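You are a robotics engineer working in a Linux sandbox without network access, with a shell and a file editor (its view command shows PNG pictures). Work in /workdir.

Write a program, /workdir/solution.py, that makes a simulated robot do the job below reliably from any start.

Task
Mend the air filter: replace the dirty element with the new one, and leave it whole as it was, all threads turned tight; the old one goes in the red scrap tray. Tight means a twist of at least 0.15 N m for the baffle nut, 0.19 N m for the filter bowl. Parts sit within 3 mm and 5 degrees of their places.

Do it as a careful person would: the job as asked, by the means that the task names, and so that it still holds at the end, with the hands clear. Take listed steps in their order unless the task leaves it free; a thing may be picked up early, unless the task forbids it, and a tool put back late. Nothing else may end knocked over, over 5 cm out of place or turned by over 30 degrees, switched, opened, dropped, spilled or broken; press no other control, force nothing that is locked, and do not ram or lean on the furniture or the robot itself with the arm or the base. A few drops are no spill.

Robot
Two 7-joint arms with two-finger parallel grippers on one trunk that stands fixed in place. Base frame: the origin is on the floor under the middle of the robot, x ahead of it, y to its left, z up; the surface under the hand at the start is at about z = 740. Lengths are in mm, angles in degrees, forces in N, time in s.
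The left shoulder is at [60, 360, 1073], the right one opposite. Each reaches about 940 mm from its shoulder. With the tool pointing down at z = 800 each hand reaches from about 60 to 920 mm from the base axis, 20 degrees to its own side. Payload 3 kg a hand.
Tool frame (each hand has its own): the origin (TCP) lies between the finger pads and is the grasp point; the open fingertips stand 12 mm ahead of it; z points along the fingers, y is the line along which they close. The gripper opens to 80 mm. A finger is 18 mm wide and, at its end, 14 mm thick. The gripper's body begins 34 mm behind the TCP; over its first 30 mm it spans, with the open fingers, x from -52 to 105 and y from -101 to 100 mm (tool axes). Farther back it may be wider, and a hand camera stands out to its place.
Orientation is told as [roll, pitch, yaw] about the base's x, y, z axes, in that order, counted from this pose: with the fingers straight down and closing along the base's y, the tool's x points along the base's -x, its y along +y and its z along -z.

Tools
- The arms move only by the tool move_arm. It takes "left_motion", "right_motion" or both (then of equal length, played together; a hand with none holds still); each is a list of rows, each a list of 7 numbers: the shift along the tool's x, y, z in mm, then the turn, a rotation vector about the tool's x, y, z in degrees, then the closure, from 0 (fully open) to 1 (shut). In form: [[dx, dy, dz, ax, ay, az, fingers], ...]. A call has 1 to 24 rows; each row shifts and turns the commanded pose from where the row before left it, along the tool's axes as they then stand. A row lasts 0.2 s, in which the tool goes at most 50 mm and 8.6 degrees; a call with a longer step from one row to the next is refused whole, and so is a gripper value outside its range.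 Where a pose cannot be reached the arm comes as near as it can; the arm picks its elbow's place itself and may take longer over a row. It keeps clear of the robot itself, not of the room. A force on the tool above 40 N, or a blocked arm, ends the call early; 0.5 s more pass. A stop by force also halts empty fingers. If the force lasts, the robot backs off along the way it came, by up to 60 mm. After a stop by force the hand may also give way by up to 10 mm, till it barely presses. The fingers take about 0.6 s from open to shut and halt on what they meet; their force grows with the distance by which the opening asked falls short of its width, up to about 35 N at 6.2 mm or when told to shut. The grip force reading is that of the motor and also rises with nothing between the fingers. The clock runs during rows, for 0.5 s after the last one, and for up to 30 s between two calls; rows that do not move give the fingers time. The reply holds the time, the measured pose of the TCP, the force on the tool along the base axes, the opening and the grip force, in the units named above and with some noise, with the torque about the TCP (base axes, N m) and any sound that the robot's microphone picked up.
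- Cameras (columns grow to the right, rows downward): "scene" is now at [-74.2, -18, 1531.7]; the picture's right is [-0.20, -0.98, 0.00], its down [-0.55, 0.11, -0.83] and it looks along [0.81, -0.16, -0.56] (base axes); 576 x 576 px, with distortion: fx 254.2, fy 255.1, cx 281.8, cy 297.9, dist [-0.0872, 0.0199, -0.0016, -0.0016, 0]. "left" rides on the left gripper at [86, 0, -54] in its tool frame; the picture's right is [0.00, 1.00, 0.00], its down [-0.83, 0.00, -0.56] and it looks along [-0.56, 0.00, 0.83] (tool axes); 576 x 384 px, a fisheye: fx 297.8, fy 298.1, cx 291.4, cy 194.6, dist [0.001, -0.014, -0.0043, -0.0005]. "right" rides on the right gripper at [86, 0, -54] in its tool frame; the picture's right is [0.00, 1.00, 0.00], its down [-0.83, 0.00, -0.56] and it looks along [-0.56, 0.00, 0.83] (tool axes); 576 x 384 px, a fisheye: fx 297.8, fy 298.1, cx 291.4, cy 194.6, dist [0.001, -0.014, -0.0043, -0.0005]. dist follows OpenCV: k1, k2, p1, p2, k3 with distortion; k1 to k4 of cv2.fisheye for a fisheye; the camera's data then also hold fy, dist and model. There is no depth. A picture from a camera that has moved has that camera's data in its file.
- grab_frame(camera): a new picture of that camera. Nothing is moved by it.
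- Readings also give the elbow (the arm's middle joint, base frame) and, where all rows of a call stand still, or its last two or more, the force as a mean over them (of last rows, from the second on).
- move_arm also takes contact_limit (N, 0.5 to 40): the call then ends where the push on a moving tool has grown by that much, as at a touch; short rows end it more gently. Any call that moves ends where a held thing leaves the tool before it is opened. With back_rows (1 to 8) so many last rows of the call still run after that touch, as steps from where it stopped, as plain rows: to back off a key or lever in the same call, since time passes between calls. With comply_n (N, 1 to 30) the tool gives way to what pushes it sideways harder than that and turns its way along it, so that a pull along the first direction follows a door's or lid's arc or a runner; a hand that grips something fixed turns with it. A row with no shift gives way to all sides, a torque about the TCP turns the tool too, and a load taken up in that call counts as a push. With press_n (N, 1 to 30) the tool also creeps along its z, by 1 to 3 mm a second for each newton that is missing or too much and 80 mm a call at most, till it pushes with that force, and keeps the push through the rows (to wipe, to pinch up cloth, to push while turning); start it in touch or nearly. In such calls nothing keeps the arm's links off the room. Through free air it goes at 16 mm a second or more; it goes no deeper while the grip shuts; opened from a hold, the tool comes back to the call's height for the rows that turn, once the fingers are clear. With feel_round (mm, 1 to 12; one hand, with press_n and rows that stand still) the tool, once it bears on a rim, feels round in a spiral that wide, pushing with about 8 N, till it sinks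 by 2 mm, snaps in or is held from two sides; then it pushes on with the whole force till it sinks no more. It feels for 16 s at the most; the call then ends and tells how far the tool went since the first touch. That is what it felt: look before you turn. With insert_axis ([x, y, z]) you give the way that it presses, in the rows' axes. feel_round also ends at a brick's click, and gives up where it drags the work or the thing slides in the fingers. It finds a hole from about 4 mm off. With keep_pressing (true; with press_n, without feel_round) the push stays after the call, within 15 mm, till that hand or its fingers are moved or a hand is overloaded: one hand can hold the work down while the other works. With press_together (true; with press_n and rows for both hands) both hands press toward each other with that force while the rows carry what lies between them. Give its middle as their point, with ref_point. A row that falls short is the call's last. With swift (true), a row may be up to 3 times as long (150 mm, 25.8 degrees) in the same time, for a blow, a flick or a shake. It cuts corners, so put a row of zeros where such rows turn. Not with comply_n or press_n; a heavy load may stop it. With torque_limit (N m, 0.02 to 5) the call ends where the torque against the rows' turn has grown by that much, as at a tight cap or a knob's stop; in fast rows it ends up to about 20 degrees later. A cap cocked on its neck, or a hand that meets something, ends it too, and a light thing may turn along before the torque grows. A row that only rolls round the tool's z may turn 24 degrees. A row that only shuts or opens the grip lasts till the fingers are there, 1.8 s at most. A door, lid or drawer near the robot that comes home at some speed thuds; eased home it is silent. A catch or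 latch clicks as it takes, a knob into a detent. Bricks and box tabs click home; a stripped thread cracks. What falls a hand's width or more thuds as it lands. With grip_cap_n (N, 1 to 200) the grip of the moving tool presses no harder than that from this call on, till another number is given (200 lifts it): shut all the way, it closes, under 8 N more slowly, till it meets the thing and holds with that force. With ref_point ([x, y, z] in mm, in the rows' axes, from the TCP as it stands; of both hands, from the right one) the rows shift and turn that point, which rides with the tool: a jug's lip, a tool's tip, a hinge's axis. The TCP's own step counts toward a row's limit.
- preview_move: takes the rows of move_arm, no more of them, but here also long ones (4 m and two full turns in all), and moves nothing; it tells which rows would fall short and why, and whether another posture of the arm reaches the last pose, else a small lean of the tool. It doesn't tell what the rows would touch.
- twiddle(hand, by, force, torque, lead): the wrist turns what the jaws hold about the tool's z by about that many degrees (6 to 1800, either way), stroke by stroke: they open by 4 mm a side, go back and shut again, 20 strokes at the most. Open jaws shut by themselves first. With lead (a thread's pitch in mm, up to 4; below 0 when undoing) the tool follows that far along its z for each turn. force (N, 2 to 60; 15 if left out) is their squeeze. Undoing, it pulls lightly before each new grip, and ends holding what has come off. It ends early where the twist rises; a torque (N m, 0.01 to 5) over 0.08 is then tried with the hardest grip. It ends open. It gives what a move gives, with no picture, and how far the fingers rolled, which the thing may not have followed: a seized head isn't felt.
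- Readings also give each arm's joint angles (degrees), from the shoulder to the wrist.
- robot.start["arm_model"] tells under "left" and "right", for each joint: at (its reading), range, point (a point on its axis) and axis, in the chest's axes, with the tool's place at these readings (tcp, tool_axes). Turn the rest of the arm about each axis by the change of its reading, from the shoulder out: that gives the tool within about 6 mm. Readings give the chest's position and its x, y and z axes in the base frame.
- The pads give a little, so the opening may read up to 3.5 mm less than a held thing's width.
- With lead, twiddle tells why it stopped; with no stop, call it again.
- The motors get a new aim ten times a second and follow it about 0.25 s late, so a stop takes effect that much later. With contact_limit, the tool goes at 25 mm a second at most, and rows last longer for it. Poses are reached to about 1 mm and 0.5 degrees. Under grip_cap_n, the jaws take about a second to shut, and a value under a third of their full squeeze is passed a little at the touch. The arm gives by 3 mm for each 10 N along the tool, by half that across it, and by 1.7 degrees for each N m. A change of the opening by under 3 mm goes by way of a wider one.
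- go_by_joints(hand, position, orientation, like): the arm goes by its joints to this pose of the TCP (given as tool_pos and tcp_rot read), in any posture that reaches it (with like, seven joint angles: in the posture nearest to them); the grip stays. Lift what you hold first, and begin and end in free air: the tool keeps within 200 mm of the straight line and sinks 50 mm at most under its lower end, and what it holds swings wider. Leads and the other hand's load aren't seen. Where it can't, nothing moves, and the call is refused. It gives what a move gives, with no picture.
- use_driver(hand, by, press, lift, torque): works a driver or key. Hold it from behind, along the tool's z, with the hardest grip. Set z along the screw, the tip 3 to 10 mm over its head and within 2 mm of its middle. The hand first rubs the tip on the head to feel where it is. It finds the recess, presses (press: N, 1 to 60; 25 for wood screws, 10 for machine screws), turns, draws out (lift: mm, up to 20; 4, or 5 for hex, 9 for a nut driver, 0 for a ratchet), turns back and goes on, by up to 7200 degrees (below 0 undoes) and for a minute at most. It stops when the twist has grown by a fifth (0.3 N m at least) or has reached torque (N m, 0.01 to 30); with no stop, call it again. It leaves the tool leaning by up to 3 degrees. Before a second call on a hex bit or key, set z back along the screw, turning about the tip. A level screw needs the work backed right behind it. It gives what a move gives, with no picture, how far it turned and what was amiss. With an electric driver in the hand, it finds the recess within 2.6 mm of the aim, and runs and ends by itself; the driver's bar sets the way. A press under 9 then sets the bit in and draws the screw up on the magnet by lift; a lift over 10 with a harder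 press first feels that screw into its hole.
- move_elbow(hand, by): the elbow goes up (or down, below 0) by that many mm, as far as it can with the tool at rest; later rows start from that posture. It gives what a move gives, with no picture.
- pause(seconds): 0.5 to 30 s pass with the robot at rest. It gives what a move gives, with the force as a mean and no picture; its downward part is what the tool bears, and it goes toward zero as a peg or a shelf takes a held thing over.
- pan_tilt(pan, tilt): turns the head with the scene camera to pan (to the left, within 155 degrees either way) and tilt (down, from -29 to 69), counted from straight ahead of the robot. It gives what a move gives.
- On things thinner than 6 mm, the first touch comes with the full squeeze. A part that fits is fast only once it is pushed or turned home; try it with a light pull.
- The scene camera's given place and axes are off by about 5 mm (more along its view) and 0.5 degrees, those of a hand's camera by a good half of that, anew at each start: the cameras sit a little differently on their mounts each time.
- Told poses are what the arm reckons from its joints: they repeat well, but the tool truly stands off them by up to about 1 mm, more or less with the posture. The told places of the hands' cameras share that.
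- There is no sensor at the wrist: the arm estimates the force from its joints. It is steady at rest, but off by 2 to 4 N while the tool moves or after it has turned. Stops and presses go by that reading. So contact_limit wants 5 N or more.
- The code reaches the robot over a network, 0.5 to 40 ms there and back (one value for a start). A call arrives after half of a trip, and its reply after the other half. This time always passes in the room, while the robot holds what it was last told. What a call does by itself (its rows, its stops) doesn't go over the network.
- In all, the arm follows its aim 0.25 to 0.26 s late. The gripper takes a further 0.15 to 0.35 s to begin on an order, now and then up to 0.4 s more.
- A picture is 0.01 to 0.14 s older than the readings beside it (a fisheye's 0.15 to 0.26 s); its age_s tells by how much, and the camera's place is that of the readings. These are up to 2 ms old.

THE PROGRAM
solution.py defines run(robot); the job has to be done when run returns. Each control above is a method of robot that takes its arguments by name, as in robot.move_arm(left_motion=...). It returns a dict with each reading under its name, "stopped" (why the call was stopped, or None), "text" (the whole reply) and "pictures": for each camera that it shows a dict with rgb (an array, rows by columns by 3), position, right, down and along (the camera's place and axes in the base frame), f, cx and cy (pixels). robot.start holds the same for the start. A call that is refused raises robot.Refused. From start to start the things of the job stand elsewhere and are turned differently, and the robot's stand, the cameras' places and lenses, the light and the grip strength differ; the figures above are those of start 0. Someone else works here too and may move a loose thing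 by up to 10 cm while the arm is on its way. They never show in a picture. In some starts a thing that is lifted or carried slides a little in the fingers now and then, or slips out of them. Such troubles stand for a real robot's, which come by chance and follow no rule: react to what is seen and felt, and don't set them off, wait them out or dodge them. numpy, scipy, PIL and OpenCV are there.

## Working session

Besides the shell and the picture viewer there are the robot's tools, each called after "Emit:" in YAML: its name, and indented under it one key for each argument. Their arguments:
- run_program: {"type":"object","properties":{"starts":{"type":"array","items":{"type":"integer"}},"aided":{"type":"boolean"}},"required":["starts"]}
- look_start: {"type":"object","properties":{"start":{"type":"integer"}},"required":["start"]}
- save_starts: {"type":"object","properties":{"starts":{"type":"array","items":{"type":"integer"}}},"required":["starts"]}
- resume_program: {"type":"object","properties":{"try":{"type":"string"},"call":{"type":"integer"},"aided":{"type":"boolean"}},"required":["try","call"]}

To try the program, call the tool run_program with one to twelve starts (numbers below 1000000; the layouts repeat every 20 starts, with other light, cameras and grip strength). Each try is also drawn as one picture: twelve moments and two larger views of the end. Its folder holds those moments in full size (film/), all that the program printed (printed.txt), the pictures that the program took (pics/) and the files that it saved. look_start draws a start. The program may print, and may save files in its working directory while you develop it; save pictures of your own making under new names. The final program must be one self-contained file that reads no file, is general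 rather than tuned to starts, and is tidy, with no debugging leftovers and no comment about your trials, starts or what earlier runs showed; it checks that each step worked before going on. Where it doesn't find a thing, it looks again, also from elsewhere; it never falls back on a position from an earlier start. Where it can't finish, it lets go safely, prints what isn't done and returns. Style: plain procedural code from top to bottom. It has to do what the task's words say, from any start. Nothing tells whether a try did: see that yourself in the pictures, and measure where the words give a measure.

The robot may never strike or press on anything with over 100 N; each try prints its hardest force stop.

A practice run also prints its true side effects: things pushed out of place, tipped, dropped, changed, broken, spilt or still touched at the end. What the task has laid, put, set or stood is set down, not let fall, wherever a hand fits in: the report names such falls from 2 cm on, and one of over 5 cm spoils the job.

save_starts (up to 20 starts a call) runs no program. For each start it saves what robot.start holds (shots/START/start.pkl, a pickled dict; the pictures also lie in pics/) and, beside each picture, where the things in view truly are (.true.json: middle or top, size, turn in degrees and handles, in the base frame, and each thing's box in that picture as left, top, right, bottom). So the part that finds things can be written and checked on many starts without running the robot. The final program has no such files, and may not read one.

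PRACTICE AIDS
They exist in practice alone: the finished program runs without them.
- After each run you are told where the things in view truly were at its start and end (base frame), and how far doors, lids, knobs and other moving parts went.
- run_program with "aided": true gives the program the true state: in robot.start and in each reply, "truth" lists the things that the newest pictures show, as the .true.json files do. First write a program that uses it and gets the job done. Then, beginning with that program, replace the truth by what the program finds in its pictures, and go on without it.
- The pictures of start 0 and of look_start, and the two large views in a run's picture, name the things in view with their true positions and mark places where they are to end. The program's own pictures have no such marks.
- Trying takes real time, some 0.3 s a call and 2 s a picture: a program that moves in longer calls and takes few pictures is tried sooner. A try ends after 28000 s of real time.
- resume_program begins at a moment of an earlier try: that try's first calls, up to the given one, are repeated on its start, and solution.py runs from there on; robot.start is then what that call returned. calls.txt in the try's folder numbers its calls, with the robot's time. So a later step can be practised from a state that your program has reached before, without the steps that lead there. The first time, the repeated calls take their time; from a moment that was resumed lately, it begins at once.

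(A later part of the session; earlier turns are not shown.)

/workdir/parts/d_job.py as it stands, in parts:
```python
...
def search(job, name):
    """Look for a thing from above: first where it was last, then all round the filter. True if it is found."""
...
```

Emit:
run_program:
  starts: [35,20,39,0,41,42,43,46,48,49,56,57]
  aided: true

```text
start 35: the program ran to its end; ended at 498 s after 341 calls; force stops 0; side effects: none; picture: runs/032_start35/film.png
truly, at the start (base frame, mm): new element middle [523.0, 25.0, 758.0], turned 82.0 degrees; baffle nut middle [603.0, -90.0, 851.0], turned -90.0 degrees; filter bowl middle [603.0, -90.0, 839.0], turned -90.0 degrees; dirty element middle [603.0, -90.0, 825.0], turned -90.0 degrees; red scrap tray top [583.0, -372.0, 745.0], turned -78.0 degrees; red scrap tray middle [583.0, -372.0, 752.0], turned -78.0 degrees; filter head middle [603.0, -90.0, 795.0], turned -90.0 degrees; blue t-shirt middle [602.0, -619.0, 780.0], its own corners (two of the hem, then the upper outer ends) [[646.0, -678.0, 745.0], [598.0, -642.0, 745.0], [609.0, -520.0, 745.0], [685.0, -658.0, 745.0]], the middle of its top edge [595.0, -594.0, 801.0], 17% lying open; leaflet middle [844.0, -109.0, 873.0], turned -89.0 degrees; shirt basket middle [600.0, -615.0, 765.0], turned -90.0 degrees; white spares tray middle [580.0, 192.0, 747.0], turned -77.0 degrees
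truly, at the end (base frame, mm): new element middle [603.0, -90.0, 825.0], turned 93.0 degrees; baffle nut middle [603.0, -90.0, 851.0], turned -155.0 degrees; filter bowl middle [603.0, -90.0, 839.0], turned -107.0 degrees; dirty element middle [583.0, -372.0, 763.0], turned -155.0 degrees; red scrap tray top [583.0, -372.0, 745.0], turned -78.0 degrees; orange t-shirt middle [602.0, 441.0, 780.0], its own corners (two of the hem, then the upper outer ends) [[646.0, 382.0, 745.0], [598.0, 418.0, 745.0], [609.0, 540.0, 745.0], [685.0, 402.0, 745.0]], the middle of its top edge [595.0, 466.0, 801.0], 17% lying open; blue t-shirt middle [602.0, -619.0, 780.0], its own corners (two of the hem, then the upper outer ends) [[646.0, -678.0, 745.0], [598.0, -642.0, 745.0], [609.0, -520.0, 745.0], [685.0, -658.0, 745.0]], the middle of its top edge [595.0, -594.0, 801.0], 17% lying open; shirt basket middle [600.0, 445.0, 765.0], turned -90.0 degrees; red scrap tray middle [583.0, -372.0, 752.0], turned -78.0 degrees; shirt basket middle [600.0, -615.0, 765.0], turned -90.0 degrees
Looking where the dirty element has got to.
The baffle nut is tight at 0.26 N m.
The filter bowl is tight at 0.30 N m.
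The air filter is mended.

start 20: the program ran to its end; ended at 411 s after 262 calls; force stops 0; side effects: none; picture: runs/032_start20/film.png
truly, at the start (base frame, mm): new element middle [623.0, 138.0, 758.0], turned -90.0 degrees; baffle nut middle [653.0, -40.0, 851.0], turned -90.0 degrees; filter bowl middle [653.0, -40.0, 839.0], turned -90.0 degrees; dirty element middle [653.0, -40.0, 825.0], turned -90.0 degrees; red scrap tray top [626.0, -281.0, 745.0], turned -70.0 degrees; red scrap tray middle [626.0, -281.0, 752.0], turned -70.0 degrees; filter head middle [653.0, -40.0, 795.0], turned -90.0 degrees; white spares tray middle [632.0, 248.0, 747.0], turned -87.0 degrees; orange t-shirt middle [652.0, 491.0, 780.0], its own corners (two of the hem, then the upper outer ends) [[696.0, 432.0, 745.0], [648.0, 468.0, 745.0], [659.0, 590.0, 745.0], [735.0, 452.0, 745.0]], the middle of its top edge [645.0, 516.0, 801.0], 17% lying open; blue t-shirt middle [652.0, -569.0, 780.0], its own corners (two of the hem, then the upper outer ends) [[696.0, -628.0, 745.0], [648.0, -592.0, 745.0], [659.0, -470.0, 745.0], [735.0, -608.0, 745.0]], the middle of its top edge [645.0, -544.0, 801.0], 17% lying open
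truly, at the end (base frame, mm): new element middle [651.0, -40.0, 825.0], turned -90.0 degrees; baffle nut middle [650.0, -40.0, 851.0], turned -125.0 degrees; filter bowl middle [650.0, -40.0, 839.0], turned -96.0 degrees; dirty element middle [624.0, -281.0, 763.0], turned -89.0 degrees; red scrap tray top [626.0, -281.0, 745.0], turned -70.0 degrees; orange t-shirt middle [652.0, 491.0, 780.0], its own corners (two of the hem, then the upper outer ends) [[696.0, 432.0, 745.0], [648.0, 468.0, 745.0], [659.0, 590.0, 745.0], [735.0, 452.0, 745.0]], the middle of its top edge [645.0, 516.0, 801.0], 17% lying open; blue t-shirt middle [652.0, -569.0, 780.0], its own corners (two of the hem, then the upper outer ends) [[696.0, -628.0, 745.0], [648.0, -592.0, 745.0], [659.0, -470.0, 745.0], [735.0, -608.0, 745.0]], the middle of its top edge [645.0, -544.0, 801.0], 17% lying open; shirt basket middle [650.0, 495.0, 765.0], turned -90.0 degrees; shirt basket middle [650.0, -565.0, 765.0], turned -90.0 degrees; red scrap tray middle [626.0, -281.0, 752.0], turned -70.0 degrees; white spares tray middle [632.0, 248.0, 747.0], turned -87.0 degrees
The baffle nut is tight at 0.30 N m.
The filter bowl is tight at 0.33 N m.
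The air filter is mended.

start 39: the program ran to its end; ended at 477 s after 313 calls; force stops 0; side effects: none; picture: runs/032_start39/film.png
truly, at the start (base frame, mm): new element middle [587.0, 154.0, 758.0], turned 152.0 degrees; baffle nut middle [703.0, -90.0, 851.0], turned -90.0 degrees; filter bowl middle [703.0, -90.0, 839.0], turned -90.0 degrees; dirty element middle [703.0, -90.0, 825.0], turned -90.0 degrees; red scrap tray top [672.0, -368.0, 745.0], turned -79.0 degrees; white spares tray middle [707.0, 182.0, 747.0], turned -93.0 degrees; red scrap tray middle [672.0, -368.0, 752.0], turned -79.0 degrees; orange t-shirt middle [702.0, 441.0, 780.0], its own corners (two of the hem, then the upper outer ends) [[746.0, 382.0, 745.0], [698.0, 418.0, 745.0], [709.0, 540.0, 745.0], [785.0, 402.0, 745.0]], the middle of its top edge [695.0, 466.0, 801.0], 17% lying open; shirt basket middle [700.0, 445.0, 765.0], turned -90.0 degrees; filter head middle [703.0, -90.0, 795.0], turned -90.0 degrees; blue t-shirt middle [702.0, -619.0, 780.0], its own corners (two of the hem, then the upper outer ends) [[746.0, -678.0, 745.0], [698.0, -642.0, 745.0], [709.0, -520.0, 745.0], [785.0, -658.0, 745.0]], the middle of its top edge [695.0, -594.0, 801.0], 17% lying open; shirt basket middle [700.0, -615.0, 765.0], turned -90.0 degrees; leaflet middle [922.0, -39.0, 873.0], turned -101.0 degrees
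truly, at the end (base frame, mm): new element middle [704.0, -88.0, 825.0], turned 152.0 degrees; baffle nut middle [704.0, -89.0, 851.0], turned 5.0 degrees; filter bowl middle [704.0, -89.0, 839.0], turned 132.0 degrees; dirty element middle [672.0, -368.0, 763.0], turned -11.0 degrees; red scrap tray top [672.0, -368.0, 745.0], turned -79.0 degrees; orange t-shirt middle [702.0, 441.0, 780.0], its own corners (two of the hem, then the upper outer ends) [[746.0, 382.0, 745.0], [698.0, 418.0, 745.0], [709.0, 540.0, 745.0], [785.0, 402.0, 745.0]], the middle of its top edge [695.0, 466.0, 801.0], 17% lying open; blue t-shirt middle [702.0, -619.0, 780.0], its own corners (two of the hem, then the upper outer ends) [[746.0, -678.0, 745.0], [698.0, -642.0, 745.0], [709.0, -520.0, 745.0], [785.0, -658.0, 745.0]], the middle of its top edge [695.0, -594.0, 801.0], 17% lying open; red scrap tray middle [672.0, -368.0, 752.0], turned -79.0 degrees; shirt basket middle [700.0, 445.0, 765.0], turned -90.0 degrees; shirt basket middle [700.0, -615.0, 765.0], turned -90.0 degrees
Looking where the filter bowl has got to.
The baffle nut is tight at 0.37 N m.
The filter bowl is tight at 0.40 N m.
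The air filter is mended.

start 0: the program ran to its end; ended at 485 s after 317 calls; force stops 0; side effects: none; picture: runs/032_start0/film.png
truly, at the start (base frame, mm): new element middle [623.0, 138.0, 758.0], turned -90.0 degrees; baffle nut middle [653.0, -40.0, 851.0], turned -90.0 degrees; filter bowl middle [653.0, -40.0, 839.0], turned -90.0 degrees; dirty element middle [653.0, -40.0, 825.0], turned -90.0 degrees; red scrap tray top [626.0, -281.0, 745.0], turned -70.0 degrees; red scrap tray middle [626.0, -281.0, 752.0], turned -70.0 degrees; white spares tray middle [632.0, 248.0, 747.0], turned -87.0 degrees; filter head middle [653.0, -40.0, 795.0], turned -90.0 degrees; blue t-shirt middle [652.0, -569.0, 780.0], its own corners (two of the hem, then the upper outer ends) [[696.0, -628.0, 745.0], [648.0, -592.0, 745.0], [659.0, -470.0, 745.0], [735.0, -608.0, 745.0]], the middle of its top edge [645.0, -544.0, 801.0], 17% lying open; leaflet middle [888.0, 11.0, 873.0], turned -89.0 degrees; shirt basket middle [650.0, -565.0, 765.0], turned -90.0 degrees
truly, at the end (base frame, mm): new element middle [653.0, -39.0, 825.0], turned -91.0 degrees; baffle nut middle [653.0, -40.0, 851.0], turned -152.0 degrees; filter bowl middle [653.0, -40.0, 839.0], turned -109.0 degrees; dirty element middle [624.0, -281.0, 763.0], turned -90.0 degrees; red scrap tray top [626.0, -281.0, 745.0], turned -70.0 degrees; orange t-shirt middle [652.0, 491.0, 780.0], its own corners (two of the hem, then the upper outer ends) [[696.0, 432.0, 745.0], [648.0, 468.0, 745.0], [659.0, 590.0, 745.0], [735.0, 452.0, 745.0]], the middle of its top edge [645.0, 516.0, 801.0], 17% lying open; blue t-shirt middle [652.0, -569.0, 780.0], its own corners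 (two of the hem, then the upper outer ends) [[696.0, -628.0, 745.0], [648.0, -592.0, 745.0], [659.0, -470.0, 745.0], [735.0, -608.0, 745.0]], the middle of its top edge [645.0, -544.0, 801.0], 17% lying open; shirt basket middle [650.0, 495.0, 765.0], turned -90.0 degrees; shirt basket middle [650.0, -565.0, 765.0], turned -90.0 degrees; red scrap tray middle [626.0, -281.0, 752.0], turned -70.0 degrees; white spares tray middle [632.0, 248.0, 747.0], turned -87.0 degrees
Looking where the new element has got to.
The baffle nut is tight at 0.29 N m.
The filter bowl is tight at 0.93 N m.
The air filter is mended.

start 41: the program ran to its end; ended at 469 s after 322 calls; force stops 0; side effects: none; picture: runs/032_start41/film.png
truly, at the start (base frame, mm): new element middle [600.0, 409.0, 758.0], turned -154.0 degrees; baffle nut middle [653.0, 60.0, 851.0], turned -90.0 degrees; filter bowl middle [653.0, 60.0, 839.0], turned -90.0 degrees; dirty element middle [653.0, 60.0, 825.0], turned -90.0 degrees; red scrap tray top [665.0, -178.0, 745.0], turned -123.0 degrees; white spares tray middle [638.0, 262.0, 747.0], turned -64.0 degrees; red scrap tray middle [665.0, -178.0, 752.0], turned -123.0 degrees; filter head middle [653.0, 60.0, 795.0], turned -90.0 degrees; orange t-shirt middle [652.0, 591.0, 780.0], its own corners (two of the hem, then the upper outer ends) [[696.0, 532.0, 745.0], [648.0, 568.0, 745.0], [659.0, 690.0, 745.0], [735.0, 552.0, 745.0]], the middle of its top edge [645.0, 616.0, 801.0], 17% lying open; blue t-shirt middle [652.0, -469.0, 780.0], its own corners (two of the hem, then the upper outer ends) [[696.0, -528.0, 745.0], [648.0, -492.0, 745.0], [659.0, -370.0, 745.0], [735.0, -508.0, 745.0]], the middle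 of its top edge [645.0, -444.0, 801.0], 17% lying open; shirt basket middle [650.0, 595.0, 765.0], turned -90.0 degrees; shirt basket middle [650.0, -465.0, 765.0], turned -90.0 degrees
truly, at the end (base frame, mm): new element middle [653.0, 61.0, 825.0], turned -154.0 degrees; baffle nut middle [653.0, 60.0, 851.0], turned 103.0 degrees; filter bowl middle [653.0, 60.0, 839.0], turned 100.0 degrees; dirty element middle [665.0, -178.0, 763.0], turned -89.0 degrees; red scrap tray top [665.0, -178.0, 745.0], turned -123.0 degrees; blue t-shirt middle [652.0, -469.0, 780.0], its own corners (two of the hem, then the upper outer ends) [[696.0, -528.0, 745.0], [648.0, -492.0, 745.0], [659.0, -370.0, 745.0], [735.0, -508.0, 745.0]], the middle of its top edge [645.0, -444.0, 801.0], 17% lying open; orange t-shirt middle [652.0, 591.0, 780.0], its own corners (two of the hem, then the upper outer ends) [[696.0, 532.0, 745.0], [648.0, 568.0, 745.0], [659.0, 690.0, 745.0], [735.0, 552.0, 745.0]], the middle of its top edge [645.0, 616.0, 801.0], 17% lying open; shirt basket middle [650.0, -465.0, 765.0], turned -90.0 degrees; shirt basket middle [650.0, 595.0, 765.0], turned -90.0 degrees; white spares tray middle [638.0, 262.0, 747.0], turned -64.0 degrees
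The baffle nut is tight at 0.38 N m.
The filter bowl is tight at 0.34 N m.
The air filter is mended.

start 42: the program ran to its end; ended at 435 s after 292 calls; force stops 0; side effects: none; picture: runs/032_start42/film.png
truly, at the start (base frame, mm): new element middle [646.0, 321.0, 758.0], turned 92.0 degrees; baffle nut middle [603.0, 10.0, 851.0], turned -90.0 degrees; filter bowl middle [603.0, 10.0, 839.0], turned -90.0 degrees; dirty element middle [603.0, 10.0, 825.0], turned -90.0 degrees; red scrap tray top [594.0, -219.0, 745.0], turned -93.0 degrees; white spares tray middle [586.0, 284.0, 747.0], turned -67.0 degrees; red scrap tray middle [594.0, -219.0, 752.0], turned -93.0 degrees; filter head middle [603.0, 10.0, 795.0], turned -90.0 degrees; orange t-shirt middle [602.0, 541.0, 780.0], its own corners (two of the hem, then the upper outer ends) [[646.0, 482.0, 745.0], [598.0, 518.0, 745.0], [609.0, 640.0, 745.0], [685.0, 502.0, 745.0]], the middle of its top edge [595.0, 566.0, 801.0], 17% lying open; leaflet middle [843.0, 50.0, 873.0], turned -78.0 degrees
truly, at the end (base frame, mm): new element middle [603.0, 10.0, 825.0], turned 92.0 degrees; baffle nut middle [602.0, 10.0, 851.0], turned 35.0 degrees; filter bowl middle [602.0, 10.0, 839.0], turned 95.0 degrees; dirty element middle [592.0, -220.0, 763.0], turned -91.0 degrees; red scrap tray top [594.0, -219.0, 745.0], turned -93.0 degrees; blue t-shirt middle [602.0, -519.0, 780.0], its own corners (two of the hem, then the upper outer ends) [[646.0, -578.0, 745.0], [598.0, -542.0, 745.0], [609.0, -420.0, 745.0], [685.0, -558.0, 745.0]], the middle of its top edge [595.0, -494.0, 801.0], 17% lying open; orange t-shirt middle [602.0, 541.0, 780.0], its own corners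 (two of the hem, then the upper outer ends) [[646.0, 482.0, 745.0], [598.0, 518.0, 745.0], [609.0, 640.0, 745.0], [685.0, 502.0, 745.0]], the middle of its top edge [595.0, 566.0, 801.0], 17% lying open; shirt basket middle [600.0, -515.0, 765.0], turned -90.0 degrees; shirt basket middle [600.0, 545.0, 765.0], turned -90.0 degrees; white spares tray middle [586.0, 284.0, 747.0], turned -67.0 degrees; red scrap tray middle [594.0, -219.0, 752.0], turned -93.0 degrees
The baffle nut is tight at 0.38 N m.
The filter bowl is tight at 0.37 N m.
The air filter is mended.

start 43: the program ran to its end; ended at 435 s after 297 calls; force stops 0; side effects: none; picture: runs/032_start43/film.png
truly, at the start (base frame, mm): new element middle [422.0, 283.0, 758.0], turned -123.0 degrees; baffle nut middle [603.0, 110.0, 851.0], turned -90.0 degrees; filter bowl middle [603.0, 110.0, 839.0], turned -90.0 degrees; dirty element middle [603.0, 110.0, 825.0], turned -90.0 degrees; red scrap tray top [568.0, -187.0, 745.0], turned -78.0 degrees; white spares tray middle [611.0, 359.0, 747.0], turned -97.0 degrees; red scrap tray middle [568.0, -187.0, 752.0], turned -78.0 degrees; filter head middle [603.0, 110.0, 795.0], turned -90.0 degrees; leaflet middle [807.0, 102.0, 873.0], turned -95.0 degrees; blue t-shirt middle [602.0, -419.0, 780.0], its own corners (two of the hem, then the upper outer ends) [[647.0, -478.0, 745.0], [598.0, -442.0, 745.0], [609.0, -320.0, 745.0], [685.0, -457.0, 745.0]], the middle of its top edge [595.0, -394.0, 801.0], 17% lying open; shirt basket middle [600.0, -415.0, 765.0], turned -90.0 degrees; orange t-shirt middle [601.0, 641.0, 780.0], its own corners (two of the hem, then the upper outer ends) [[646.0, 582.0, 745.0],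 [598.0, 618.0, 745.0], [608.0, 740.0, 745.0], [685.0, 603.0, 745.0]], the middle of its top edge [595.0, 666.0, 801.0], 17% lying open
truly, at the end (base frame, mm): new element middle [604.0, 110.0, 825.0], turned -123.0 degrees; baffle nut middle [603.0, 110.0, 851.0], turned -136.0 degrees; filter bowl middle [603.0, 110.0, 839.0], turned -85.0 degrees; dirty element middle [567.0, -188.0, 763.0], turned -89.0 degrees; red scrap tray top [568.0, -187.0, 745.0], turned -78.0 degrees; blue t-shirt middle [602.0, -419.0, 780.0], its own corners (two of the hem, then the upper outer ends) [[647.0, -478.0, 745.0], [598.0, -442.0, 745.0], [609.0, -320.0, 745.0], [685.0, -457.0, 745.0]], the middle of its top edge [595.0, -394.0, 801.0], 17% lying open; shirt basket middle [600.0, -415.0, 765.0], turned -90.0 degrees; orange t-shirt middle [601.0, 641.0, 780.0], its own corners (two of the hem, then the upper outer ends) [[646.0, 582.0, 745.0], [598.0, 618.0, 745.0], [608.0, 740.0, 745.0], [685.0, 603.0, 745.0]], the middle of its top edge [595.0, 666.0, 801.0], 17% lying open; shirt basket middle [600.0, 645.0, 765.0], turned -90.0 degrees; white spares tray middle [611.0, 359.0, 747.0], turned -97.0 degrees; red scrap tray middle [568.0, -187.0, 752.0], turned -78.0 degrees
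The baffle nut is tight at 0.32 N m.
The filter bowl is tight at 0.32 N m.
The air filter is mended.

start 46: the program ran to its end; ended at 455 s after 299 calls; force stops 0; side effects: none; picture: runs/032_start46/film.png
truly, at the start (base frame, mm): new element middle [517.0, 157.0, 758.0], turned 9.0 degrees; baffle nut middle [603.0, 60.0, 851.0], turned -90.0 degrees; filter bowl middle [603.0, 60.0, 839.0], turned -90.0 degrees; dirty element middle [603.0, 60.0, 825.0], turned -90.0 degrees; red scrap tray top [570.0, -192.0, 745.0], turned -89.0 degrees; red scrap tray middle [570.0, -192.0, 752.0], turned -89.0 degrees; white spares tray middle [622.0, 321.0, 747.0], turned -90.0 degrees; blue t-shirt middle [602.0, -469.0, 780.0], its own corners (two of the hem, then the upper outer ends) [[647.0, -528.0, 745.0], [598.0, -492.0, 745.0], [609.0, -370.0, 745.0], [685.0, -507.0, 745.0]], the middle of its top edge [595.0, -444.0, 801.0], 17% lying open; filter head middle [603.0, 60.0, 795.0], turned -90.0 degrees; shirt basket middle [600.0, -465.0, 765.0], turned -90.0 degrees; folded blue t-shirt middle [853.0, -432.0, 771.0], turned -89.0 degrees; leaflet middle [818.0, 118.0, 873.0], turned -93.0 degrees; orange t-shirt middle [601.0, 591.0, 780.0], its own corners (two of the hem, then the upper outer ends) [[646.0, 532.0, 745.0], [598.0, 568.0, 745.0], [608.0, 690.0, 745.0], [685.0, 553.0, 745.0]], the middle of its top edge [595.0, 616.0, 801.0], 17% lying open; folded blue t-shirt middle [861.0, -428.0, 750.0], turned -91.0 degrees; shirt basket middle [600.0, 595.0, 765.0], turned -90.0 degrees
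truly, at the end (base frame, mm): new element middle [602.0, 60.0, 825.0], turned 28.0 degrees; baffle nut middle [602.0, 60.0, 851.0], turned -132.0 degrees; filter bowl middle [602.0, 60.0, 839.0], turned -90.0 degrees; dirty element middle [570.0, -192.0, 763.0], turned -90.0 degrees; red scrap tray top [570.0, -192.0, 745.0], turned -89.0 degrees; blue t-shirt middle [602.0, -469.0, 780.0], its own corners (two of the hem, then the upper outer ends) [[647.0, -528.0, 745.0], [598.0, -492.0, 745.0], [609.0, -370.0, 745.0], [685.0, -507.0, 745.0]], the middle of its top edge [595.0, -444.0, 801.0], 17% lying open; orange t-shirt middle [601.0, 591.0, 780.0], its own corners (two of the hem, then the upper outer ends) [[646.0, 532.0, 745.0], [598.0, 568.0, 745.0], [608.0, 690.0, 745.0], [685.0, 553.0, 745.0]], the middle of its top edge [595.0, 616.0, 801.0], 17% lying open; shirt basket middle [600.0, -465.0, 765.0], turned -90.0 degrees; shirt basket middle [600.0, 595.0, 765.0], turned -90.0 degrees; white spares tray middle [622.0, 321.0, 747.0], turned -90.0 degrees; red scrap tray middle [570.0, -192.0, 752.0], turned -89.0 degrees
The baffle nut is tight at 0.44 N m.
The filter bowl is tight at 0.79 N m.
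The air filter is mended.

start 48: the program ran to its end; ended at 483 s after 332 calls; force stops 0; side effects: none; picture: runs/032_start48/film.png
truly, at the start (base frame, mm): new element middle [699.0, 128.0, 758.0], turned 136.0 degrees; baffle nut middle [703.0, 10.0, 851.0], turned -90.0 degrees; filter bowl middle [703.0, 10.0, 839.0], turned -90.0 degrees; dirty element middle [703.0, 10.0, 825.0], turned -90.0 degrees; red scrap tray top [722.0, -262.0, 745.0], turned -72.0 degrees; red scrap tray middle [722.0, -262.0, 752.0], turned -72.0 degrees; white spares tray middle [678.0, 273.0, 747.0], turned -79.0 degrees; filter head middle [703.0, 10.0, 795.0], turned -90.0 degrees; blue t-shirt middle [702.0, -518.0, 780.0], its own corners (two of the hem, then the upper outer ends) [[747.0, -578.0, 745.0], [698.0, -542.0, 745.0], [709.0, -420.0, 745.0], [785.0, -557.0, 745.0]], the middle of its top edge [695.0, -494.0, 801.0], 17% lying open; shirt basket middle [700.0, -515.0, 765.0], turned -90.0 degrees
truly, at the end (base frame, mm): new element middle [703.0, 11.0, 825.0], turned -154.0 degrees; baffle nut middle [702.0, 11.0, 851.0], turned 54.0 degrees; filter bowl middle [702.0, 11.0, 839.0], turned 107.0 degrees; dirty element middle [722.0, -262.0, 763.0], turned -90.0 degrees; red scrap tray top [722.0, -262.0, 745.0], turned -72.0 degrees; blue t-shirt middle [702.0, -518.0, 780.0], its own corners (two of the hem, then the upper outer ends) [[747.0, -578.0, 745.0], [698.0, -542.0, 745.0], [709.0, -420.0, 745.0], [785.0, -557.0, 745.0]], the middle of its top edge [695.0, -494.0, 801.0], 17% lying open; orange t-shirt middle [701.0, 542.0, 780.0], its own corners (two of the hem, then the upper outer ends) [[746.0, 482.0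, 745.0], [698.0, 518.0, 745.0], [708.0, 640.0, 745.0], [785.0, 503.0, 745.0]], the middle of its top edge [695.0, 566.0, 801.0], 17% lying open; shirt basket middle [700.0, -515.0, 765.0], turned -90.0 degrees; shirt basket middle [700.0, 545.0, 765.0], turned -90.0 degrees
The baffle nut is tight at 0.39 N m.
The filter bowl is tight at 0.29 N m.
The air filter is mended.

start 49: the program ran to its end; ended at 540 s after 363 calls; force stops 1, the hardest at 40 N; side effects: none; picture: runs/032_start49/film.png
truly, at the start (base frame, mm): new element middle [726.0, 193.0, 758.0], turned 107.0 degrees; baffle nut middle [603.0, -90.0, 851.0], turned -90.0 degrees; filter bowl middle [603.0, -90.0, 839.0], turned -90.0 degrees; dirty element middle [603.0, -90.0, 825.0], turned -90.0 degrees; red scrap tray top [599.0, -332.0, 745.0], turned -76.0 degrees; white spares tray middle [593.0, 169.0, 747.0], turned -96.0 degrees; filter head middle [603.0, -90.0, 795.0], turned -90.0 degrees; red scrap tray middle [599.0, -332.0, 752.0], turned -76.0 degrees; orange t-shirt middle [602.0, 441.0, 780.0], its own corners (two of the hem, then the upper outer ends) [[646.0, 382.0, 745.0], [598.0, 418.0, 745.0], [608.0, 540.0, 745.0], [685.0, 403.0, 745.0]], the middle of its top edge [595.0, 466.0, 801.0], 17% lying open; leaflet middle [807.0, -60.0, 873.0], turned -94.0 degrees; shirt basket middle [600.0, 445.0, 765.0], turned -90.0 degrees; blue t-shirt middle [602.0, -619.0, 780.0], its own corners (two of the hem, then the upper outer ends) [[647.0, -678.0, 745.0], [599.0, -642.0, 745.0], [609.0, -520.0, 745.0], [685.0, -657.0, 745.0]], the middle of its top edge [595.0, -594.0, 801.0], 17% lying open
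truly, at the end (base frame, mm): new element middle [603.0, -91.0, 825.0], turned 156.0 degrees; baffle nut middle [602.0, -90.0, 851.0], turned 33.0 degrees; filter bowl middle [602.0, -90.0, 839.0], turned 90.0 degrees; dirty element middle [595.0, -335.0, 763.0], turned -87.0 degrees; red scrap tray top [599.0, -332.0, 745.0], turned -76.0 degrees; orange t-shirt middle [602.0, 441.0, 780.0], its own corners (two of the hem, then the upper outer ends) [[646.0, 382.0, 745.0], [598.0, 418.0, 745.0], [608.0, 540.0, 745.0], [685.0, 403.0, 745.0]], the middle of its top edge [595.0, 466.0, 801.0], 17% lying open; shirt basket middle [600.0, 445.0, 765.0], turned -90.0 degrees; blue t-shirt middle [602.0, -619.0, 780.0], its own corners (two of the hem, then the upper outer ends) [[647.0, -678.0, 745.0], [599.0, -642.0, 745.0], [609.0, -520.0, 745.0], [685.0, -657.0, 745.0]], the middle of its top edge [595.0, -594.0, 801.0], 17% lying open; shirt basket middle [600.0, -615.0, 765.0], turned -90.0 degrees; red scrap tray middle [599.0, -332.0, 752.0], turned -76.0 degrees
Looking where the baffle nut has got to.
Looking where the baffle nut has got to.
Looking where the dirty element has got to.
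The baffle nut is tight at 0.33 N m.
The filter bowl is tight at 0.48 N m.
The air filter is mended.

start 56: the program ran to its end; ended at 435 s after 278 calls; force stops 0; side effects: none; picture: runs/032_start56/film.png
truly, at the start (base frame, mm): new element middle [658.0, 46.0, 758.0], turned 167.0 degrees; baffle nut middle [753.0, -90.0, 851.0], turned -90.0 degrees; filter bowl middle [753.0, -90.0, 839.0], turned -90.0 degrees; dirty element middle [753.0, -90.0, 825.0], turned -90.0 degrees; red scrap tray top [719.0, -335.0, 745.0], turned -112.0 degrees; red scrap tray middle [719.0, -335.0, 752.0], turned -112.0 degrees; filter head middle [753.0, -90.0, 795.0], turned -90.0 degrees; white spares tray middle [753.0, 181.0, 747.0], turned -87.0 degrees
truly, at the end (base frame, mm): new element middle [753.0, -90.0, 825.0], turned 176.0 degrees; baffle nut middle [753.0, -90.0, 851.0], turned -139.0 degrees; filter bowl middle [753.0, -90.0, 839.0], turned -99.0 degrees; dirty element middle [718.0, -336.0, 763.0], turned -90.0 degrees; red scrap tray top [719.0, -335.0, 745.0], turned -112.0 degrees; orange t-shirt middle [752.0, 442.0, 780.0], its own corners (two of the hem, then the upper outer ends) [[796.0, 382.0, 745.0], [748.0, 418.0, 745.0], [758.0, 540.0, 745.0], [835.0, 403.0, 745.0]], the middle of its top edge [745.0, 466.0, 801.0], 17% lying open; blue t-shirt middle [752.0, -618.0, 780.0], its own corners (two of the hem, then the upper outer ends) [[797.0, -678.0, 745.0], [749.0, -642.0, 745.0], [759.0, -520.0, 745.0], [835.0, -657.0, 745.0]], the middle of its top edge [745.0, -594.0, 801.0], 17% lying open; shirt basket middle [750.0, 445.0, 765.0], turned -90.0 degrees
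The baffle nut is tight at 0.30 N m.
The filter bowl is tight at 0.46 N m.
The air filter is mended.

start 57: the program ran to its end; ended at 449 s after 302 calls; force stops 0; side effects: none; picture: runs/032_start57/film.png
truly, at the start (base frame, mm): new element middle [666.0, 257.0, 763.0], turned -89.0 degrees; baffle nut middle [653.0, 10.0, 851.0], turned -90.0 degrees; filter bowl middle [653.0, 10.0, 839.0], turned -90.0 degrees; dirty element middle [653.0, 10.0, 825.0], turned -90.0 degrees; red scrap tray top [655.0, -206.0, 745.0], turned -83.0 degrees; red scrap tray middle [655.0, -206.0, 752.0], turned -83.0 degrees; white spares tray middle [650.0, 222.0, 747.0], turned -76.0 degrees; blue t-shirt middle [652.0, -519.0, 780.0], its own corners (two of the hem, then the upper outer ends) [[697.0, -578.0, 745.0], [648.0, -542.0, 745.0], [659.0, -420.0, 745.0], [735.0, -557.0, 745.0]], the middle of its top edge [645.0, -494.0, 801.0], 17% lying open; shirt basket middle [650.0, -515.0, 765.0], turned -90.0 degrees; filter head middle [653.0, 10.0, 795.0], turned -90.0 degrees; orange t-shirt middle [651.0, 541.0, 780.0], its own corners (two of the hem, then the upper outer ends) [[696.0, 482.0, 745.0], [648.0, 518.0, 745.0], [658.0, 640.0, 745.0], [735.0, 503.0, 745.0]], the middle of its top edge [645.0, 566.0, 801.0], 17% lying open
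truly, at the end (base frame, mm): new element middle [653.0, 10.0, 825.0], turned -89.0 degrees; baffle nut middle [653.0, 10.0, 851.0], turned 46.0 degrees; filter bowl middle [653.0, 10.0, 839.0], turned 96.0 degrees; dirty element middle [654.0, -205.0, 763.0], turned -90.0 degrees; red scrap tray top [655.0, -206.0, 745.0], turned -83.0 degrees; blue t-shirt middle [652.0, -519.0, 780.0], its own corners (two of the hem, then the upper outer ends) [[697.0, -578.0, 745.0], [648.0, -542.0, 745.0], [659.0, -420.0, 745.0], [735.0, -557.0, 745.0]], the middle of its top edge [645.0, -494.0, 801.0], 17% lying open; orange t-shirt middle [651.0, 541.0, 780.0], its own corners (two of the hem, then the upper outer ends) [[696.0, 482.0, 745.0], [648.0, 518.0, 745.0], [658.0, 640.0, 745.0], [735.0, 503.0, 745.0]], the middle of its top edge [645.0, 566.0, 801.0], 17% lying open; shirt basket middle [650.0, -515.0, 765.0], turned -90.0 degrees; shirt basket middle [650.0, 545.0, 765.0], turned -90.0 degrees
The baffle nut is tight at 0.36 N m.
The filter bowl is tight at 0.42 N m.
The air filter is mended.
```

```bash
cd /workdir; cp -r parts parts_v2; python ev.py 032; cat > tq.py <<'E'
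import re,glob,sys
for d in sorted(glob.glob(f'runs/{sys.argv[1]}*')):
    A=open(d+'/log.txt').read().split('\n')
    out=[];y0={}
    for i,l in enumerate(A):
        y=re.search(r"\('(...)', \d+, -?\d+, \d+, (-?\d+)",l)
        if not y: continue
        if 'seek_seat' in l: y0[y[1]]=int(y[2])
        if l.split()[3].startswith('nudge') and i+1<len(A):
            t=lambda l:float(re.search(r'Tz (\S+)',l)[1])
            out.append(f"{y[1][0]}{(y0[y[1]]-int(y[2])+180)%360-180}:{100*(t(l)-t(A[i+1])):.0f}")
    print(d[9:],' '.join(out))
E
python tq.py 032
```

```text
== runs/032_start0
1:head [653, -40, -90] glide<travel<stand | 4:+++search | 37:HAND r | 141:heard: thud glide<lift new 621,136,758,-90,0 | 146:+search | 165:feel new [-1.8, 1.0, -32.0]
== runs/032_start20
1:head [653, -40, -90] glide<travel<stand | 4:+++search | 37:HAND r | 146:feel new [-0.7, 0.7, -31.9] | 237:head [650, -40, -88] comes_free<start_t
== runs/032_start35
1:head [603, -90, -90] glide<travel<stand | 4:+++search | 37:HAND r | 120:SLIP travel<put_in_tr dir 616,-258,758,-105,0 | 128:+search | 169:feel new [-1.8, -0.1, -32.0] | 190:feel baf [0.0, 0.0, -0.1] | 192:feel baf [-0.1, -0.1, -0.1]
== runs/032_start39
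1:head [703, -90, -90] glide<travel<stand | 4:+++search | 37:HAND r | 51:SLIP lift fil 703,-90,843,-64,0 | 63:head [705, -89, -23] turn_part<draw_off | 128:STOP comes_free<draw_off<grip_in_filter baf 705,-89,857,-8,0 | 133:head [704, -89, -12] turn_part<draw_off
== runs/032_start41
1:head [653, 60, -90] glide<travel<stand | 4:+++search | 37:HAND r | 156:HAND l | 162:feel new [-1.5, 0.8, -31.9] | 168:MOVED bafnu [513,160,748][514,147,748] | 169:MOVED bafnu [514,147,748][519,92,748] | 176:+search
== runs/032_start42
1:head [603, 10, -90] glide<travel<stand | 4:+++search | 37:HAND r | 156:HAND l | 162:feel new [-1.1, 0.0, -32.0]
== runs/032_start43
1:head [603, 110, -90] glide<travel<stand | 4:+++search | 36:HAND l
== runs/032_start46
1:head [603, 60, -90] glide<travel<stand | 4:+++search | 36:HAND l | 143:feel new [-1.1, -0.7, -32.0] | 149:MOVED bafnu [364,100,748][355,90,748] | 150:MOVED bafnu [355,90,748][302,22,748] | 157:+search
== runs/032_start48
1:head [703, 10, -90] glide<travel<stand | 4:+++search | 37:HAND r | 156:HAND l | 162:feel new [-1.0, 1.2, -32.0]
== runs/032_start49
1:head [603, -90, -90] glide<travel<stand | 4:+++search | 37:HAND r | 113:+search | 119:MOVED bafnu [469,-190,748][436,-184,748] | 120:MOVED bafnu [436,-184,748][413,-179,748] | 127:+++search | 151:SLIP feel_down<set_do baf 467,-189,748,58,0 | 156:+search | 188:SLIP travel<set_down dir 595,-335,763,-87,0 | 219:HAND l | 225:feel new [-1.7, -0.1, -31.9] | 246:feel baf [-1.3, 0.2, -1.9] | 332:feel fil [-2.4, 0.8, -4.8]
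== runs/032_start56
1:head [753, -90, -90] glide<travel<stand | 4:+++search | 37:HAND r | 146:feel new [-0.4, -0.1, -32.0]
== runs/032_start57
1:head [653, 10, -90] glide<travel<stand | 4:+++search | 37:HAND r | 156:HAND l | 162:feel new [-2.0, 0.2, -12.0] | 164:feel new [-1.2, -1.0, -32.0]
start0 b-6:0 b0:14 b7:9 b12:10 b15:19 b18:31 f-13:25 f-9:12 f-6:18 f-3:4 f0:27 f1:91
start20 b-9:31 f-14:3 f-10:27
start35 b-11:-4 b-4:9 b3:10 b10:12 b11:17 b11:16 b13:24 b17:23 b17:7 b17:18 b17:26 f-11:20 f-8:22 f-5:29 f-1:29 f2:30
start39 b-5:5 b2:2 b9:-14 b16:29 b22:33 f-13:11 f-9:15 f-6:39
start41 b-10:0 b-3:-8 b4:-2 b11:14 b14:27 b18:22 b22:41 f-12:17 f-9:25 f-6:22 f-3:32
start42 b-8:10 b-1:3 b5:11 b11:17 b14:29 b18:40 f-11:38
start43 b-11:-1 b-5:0 b3:5 b9:17 b11:18 b12:17 b15:23 b19:13 b19:33 f-11:18 f-8:25 f-4:31 f-1:30
start46 b-7:13 b0:-2 b7:12 b13:28 b20:44 f-11:13 f-8:21 f-5:23 f-2:18 f1:77
start48 b-20:-3 b-12:-11 b-6:7 b1:11 b6:8 b11:19 b13:17 b15:20 b15:2 b15:23 b18:24 b18:23 b19:17 b19:39 f-11:32 f-8:26 f-5:27
start49 b-5:1 b1:4 b8:17 b14:20 b17:29 f-13:28 f-9:17 f-6:48
start56 b-10:-3 b-4:-6 b3:3 b10:36 f-12:17 f-9:18 f-5:42
start57 b-6:-3 b1:-1 b8:9 b14:18 b18:24 b18:35 f-11:20 f-8:20 f-5:41
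```

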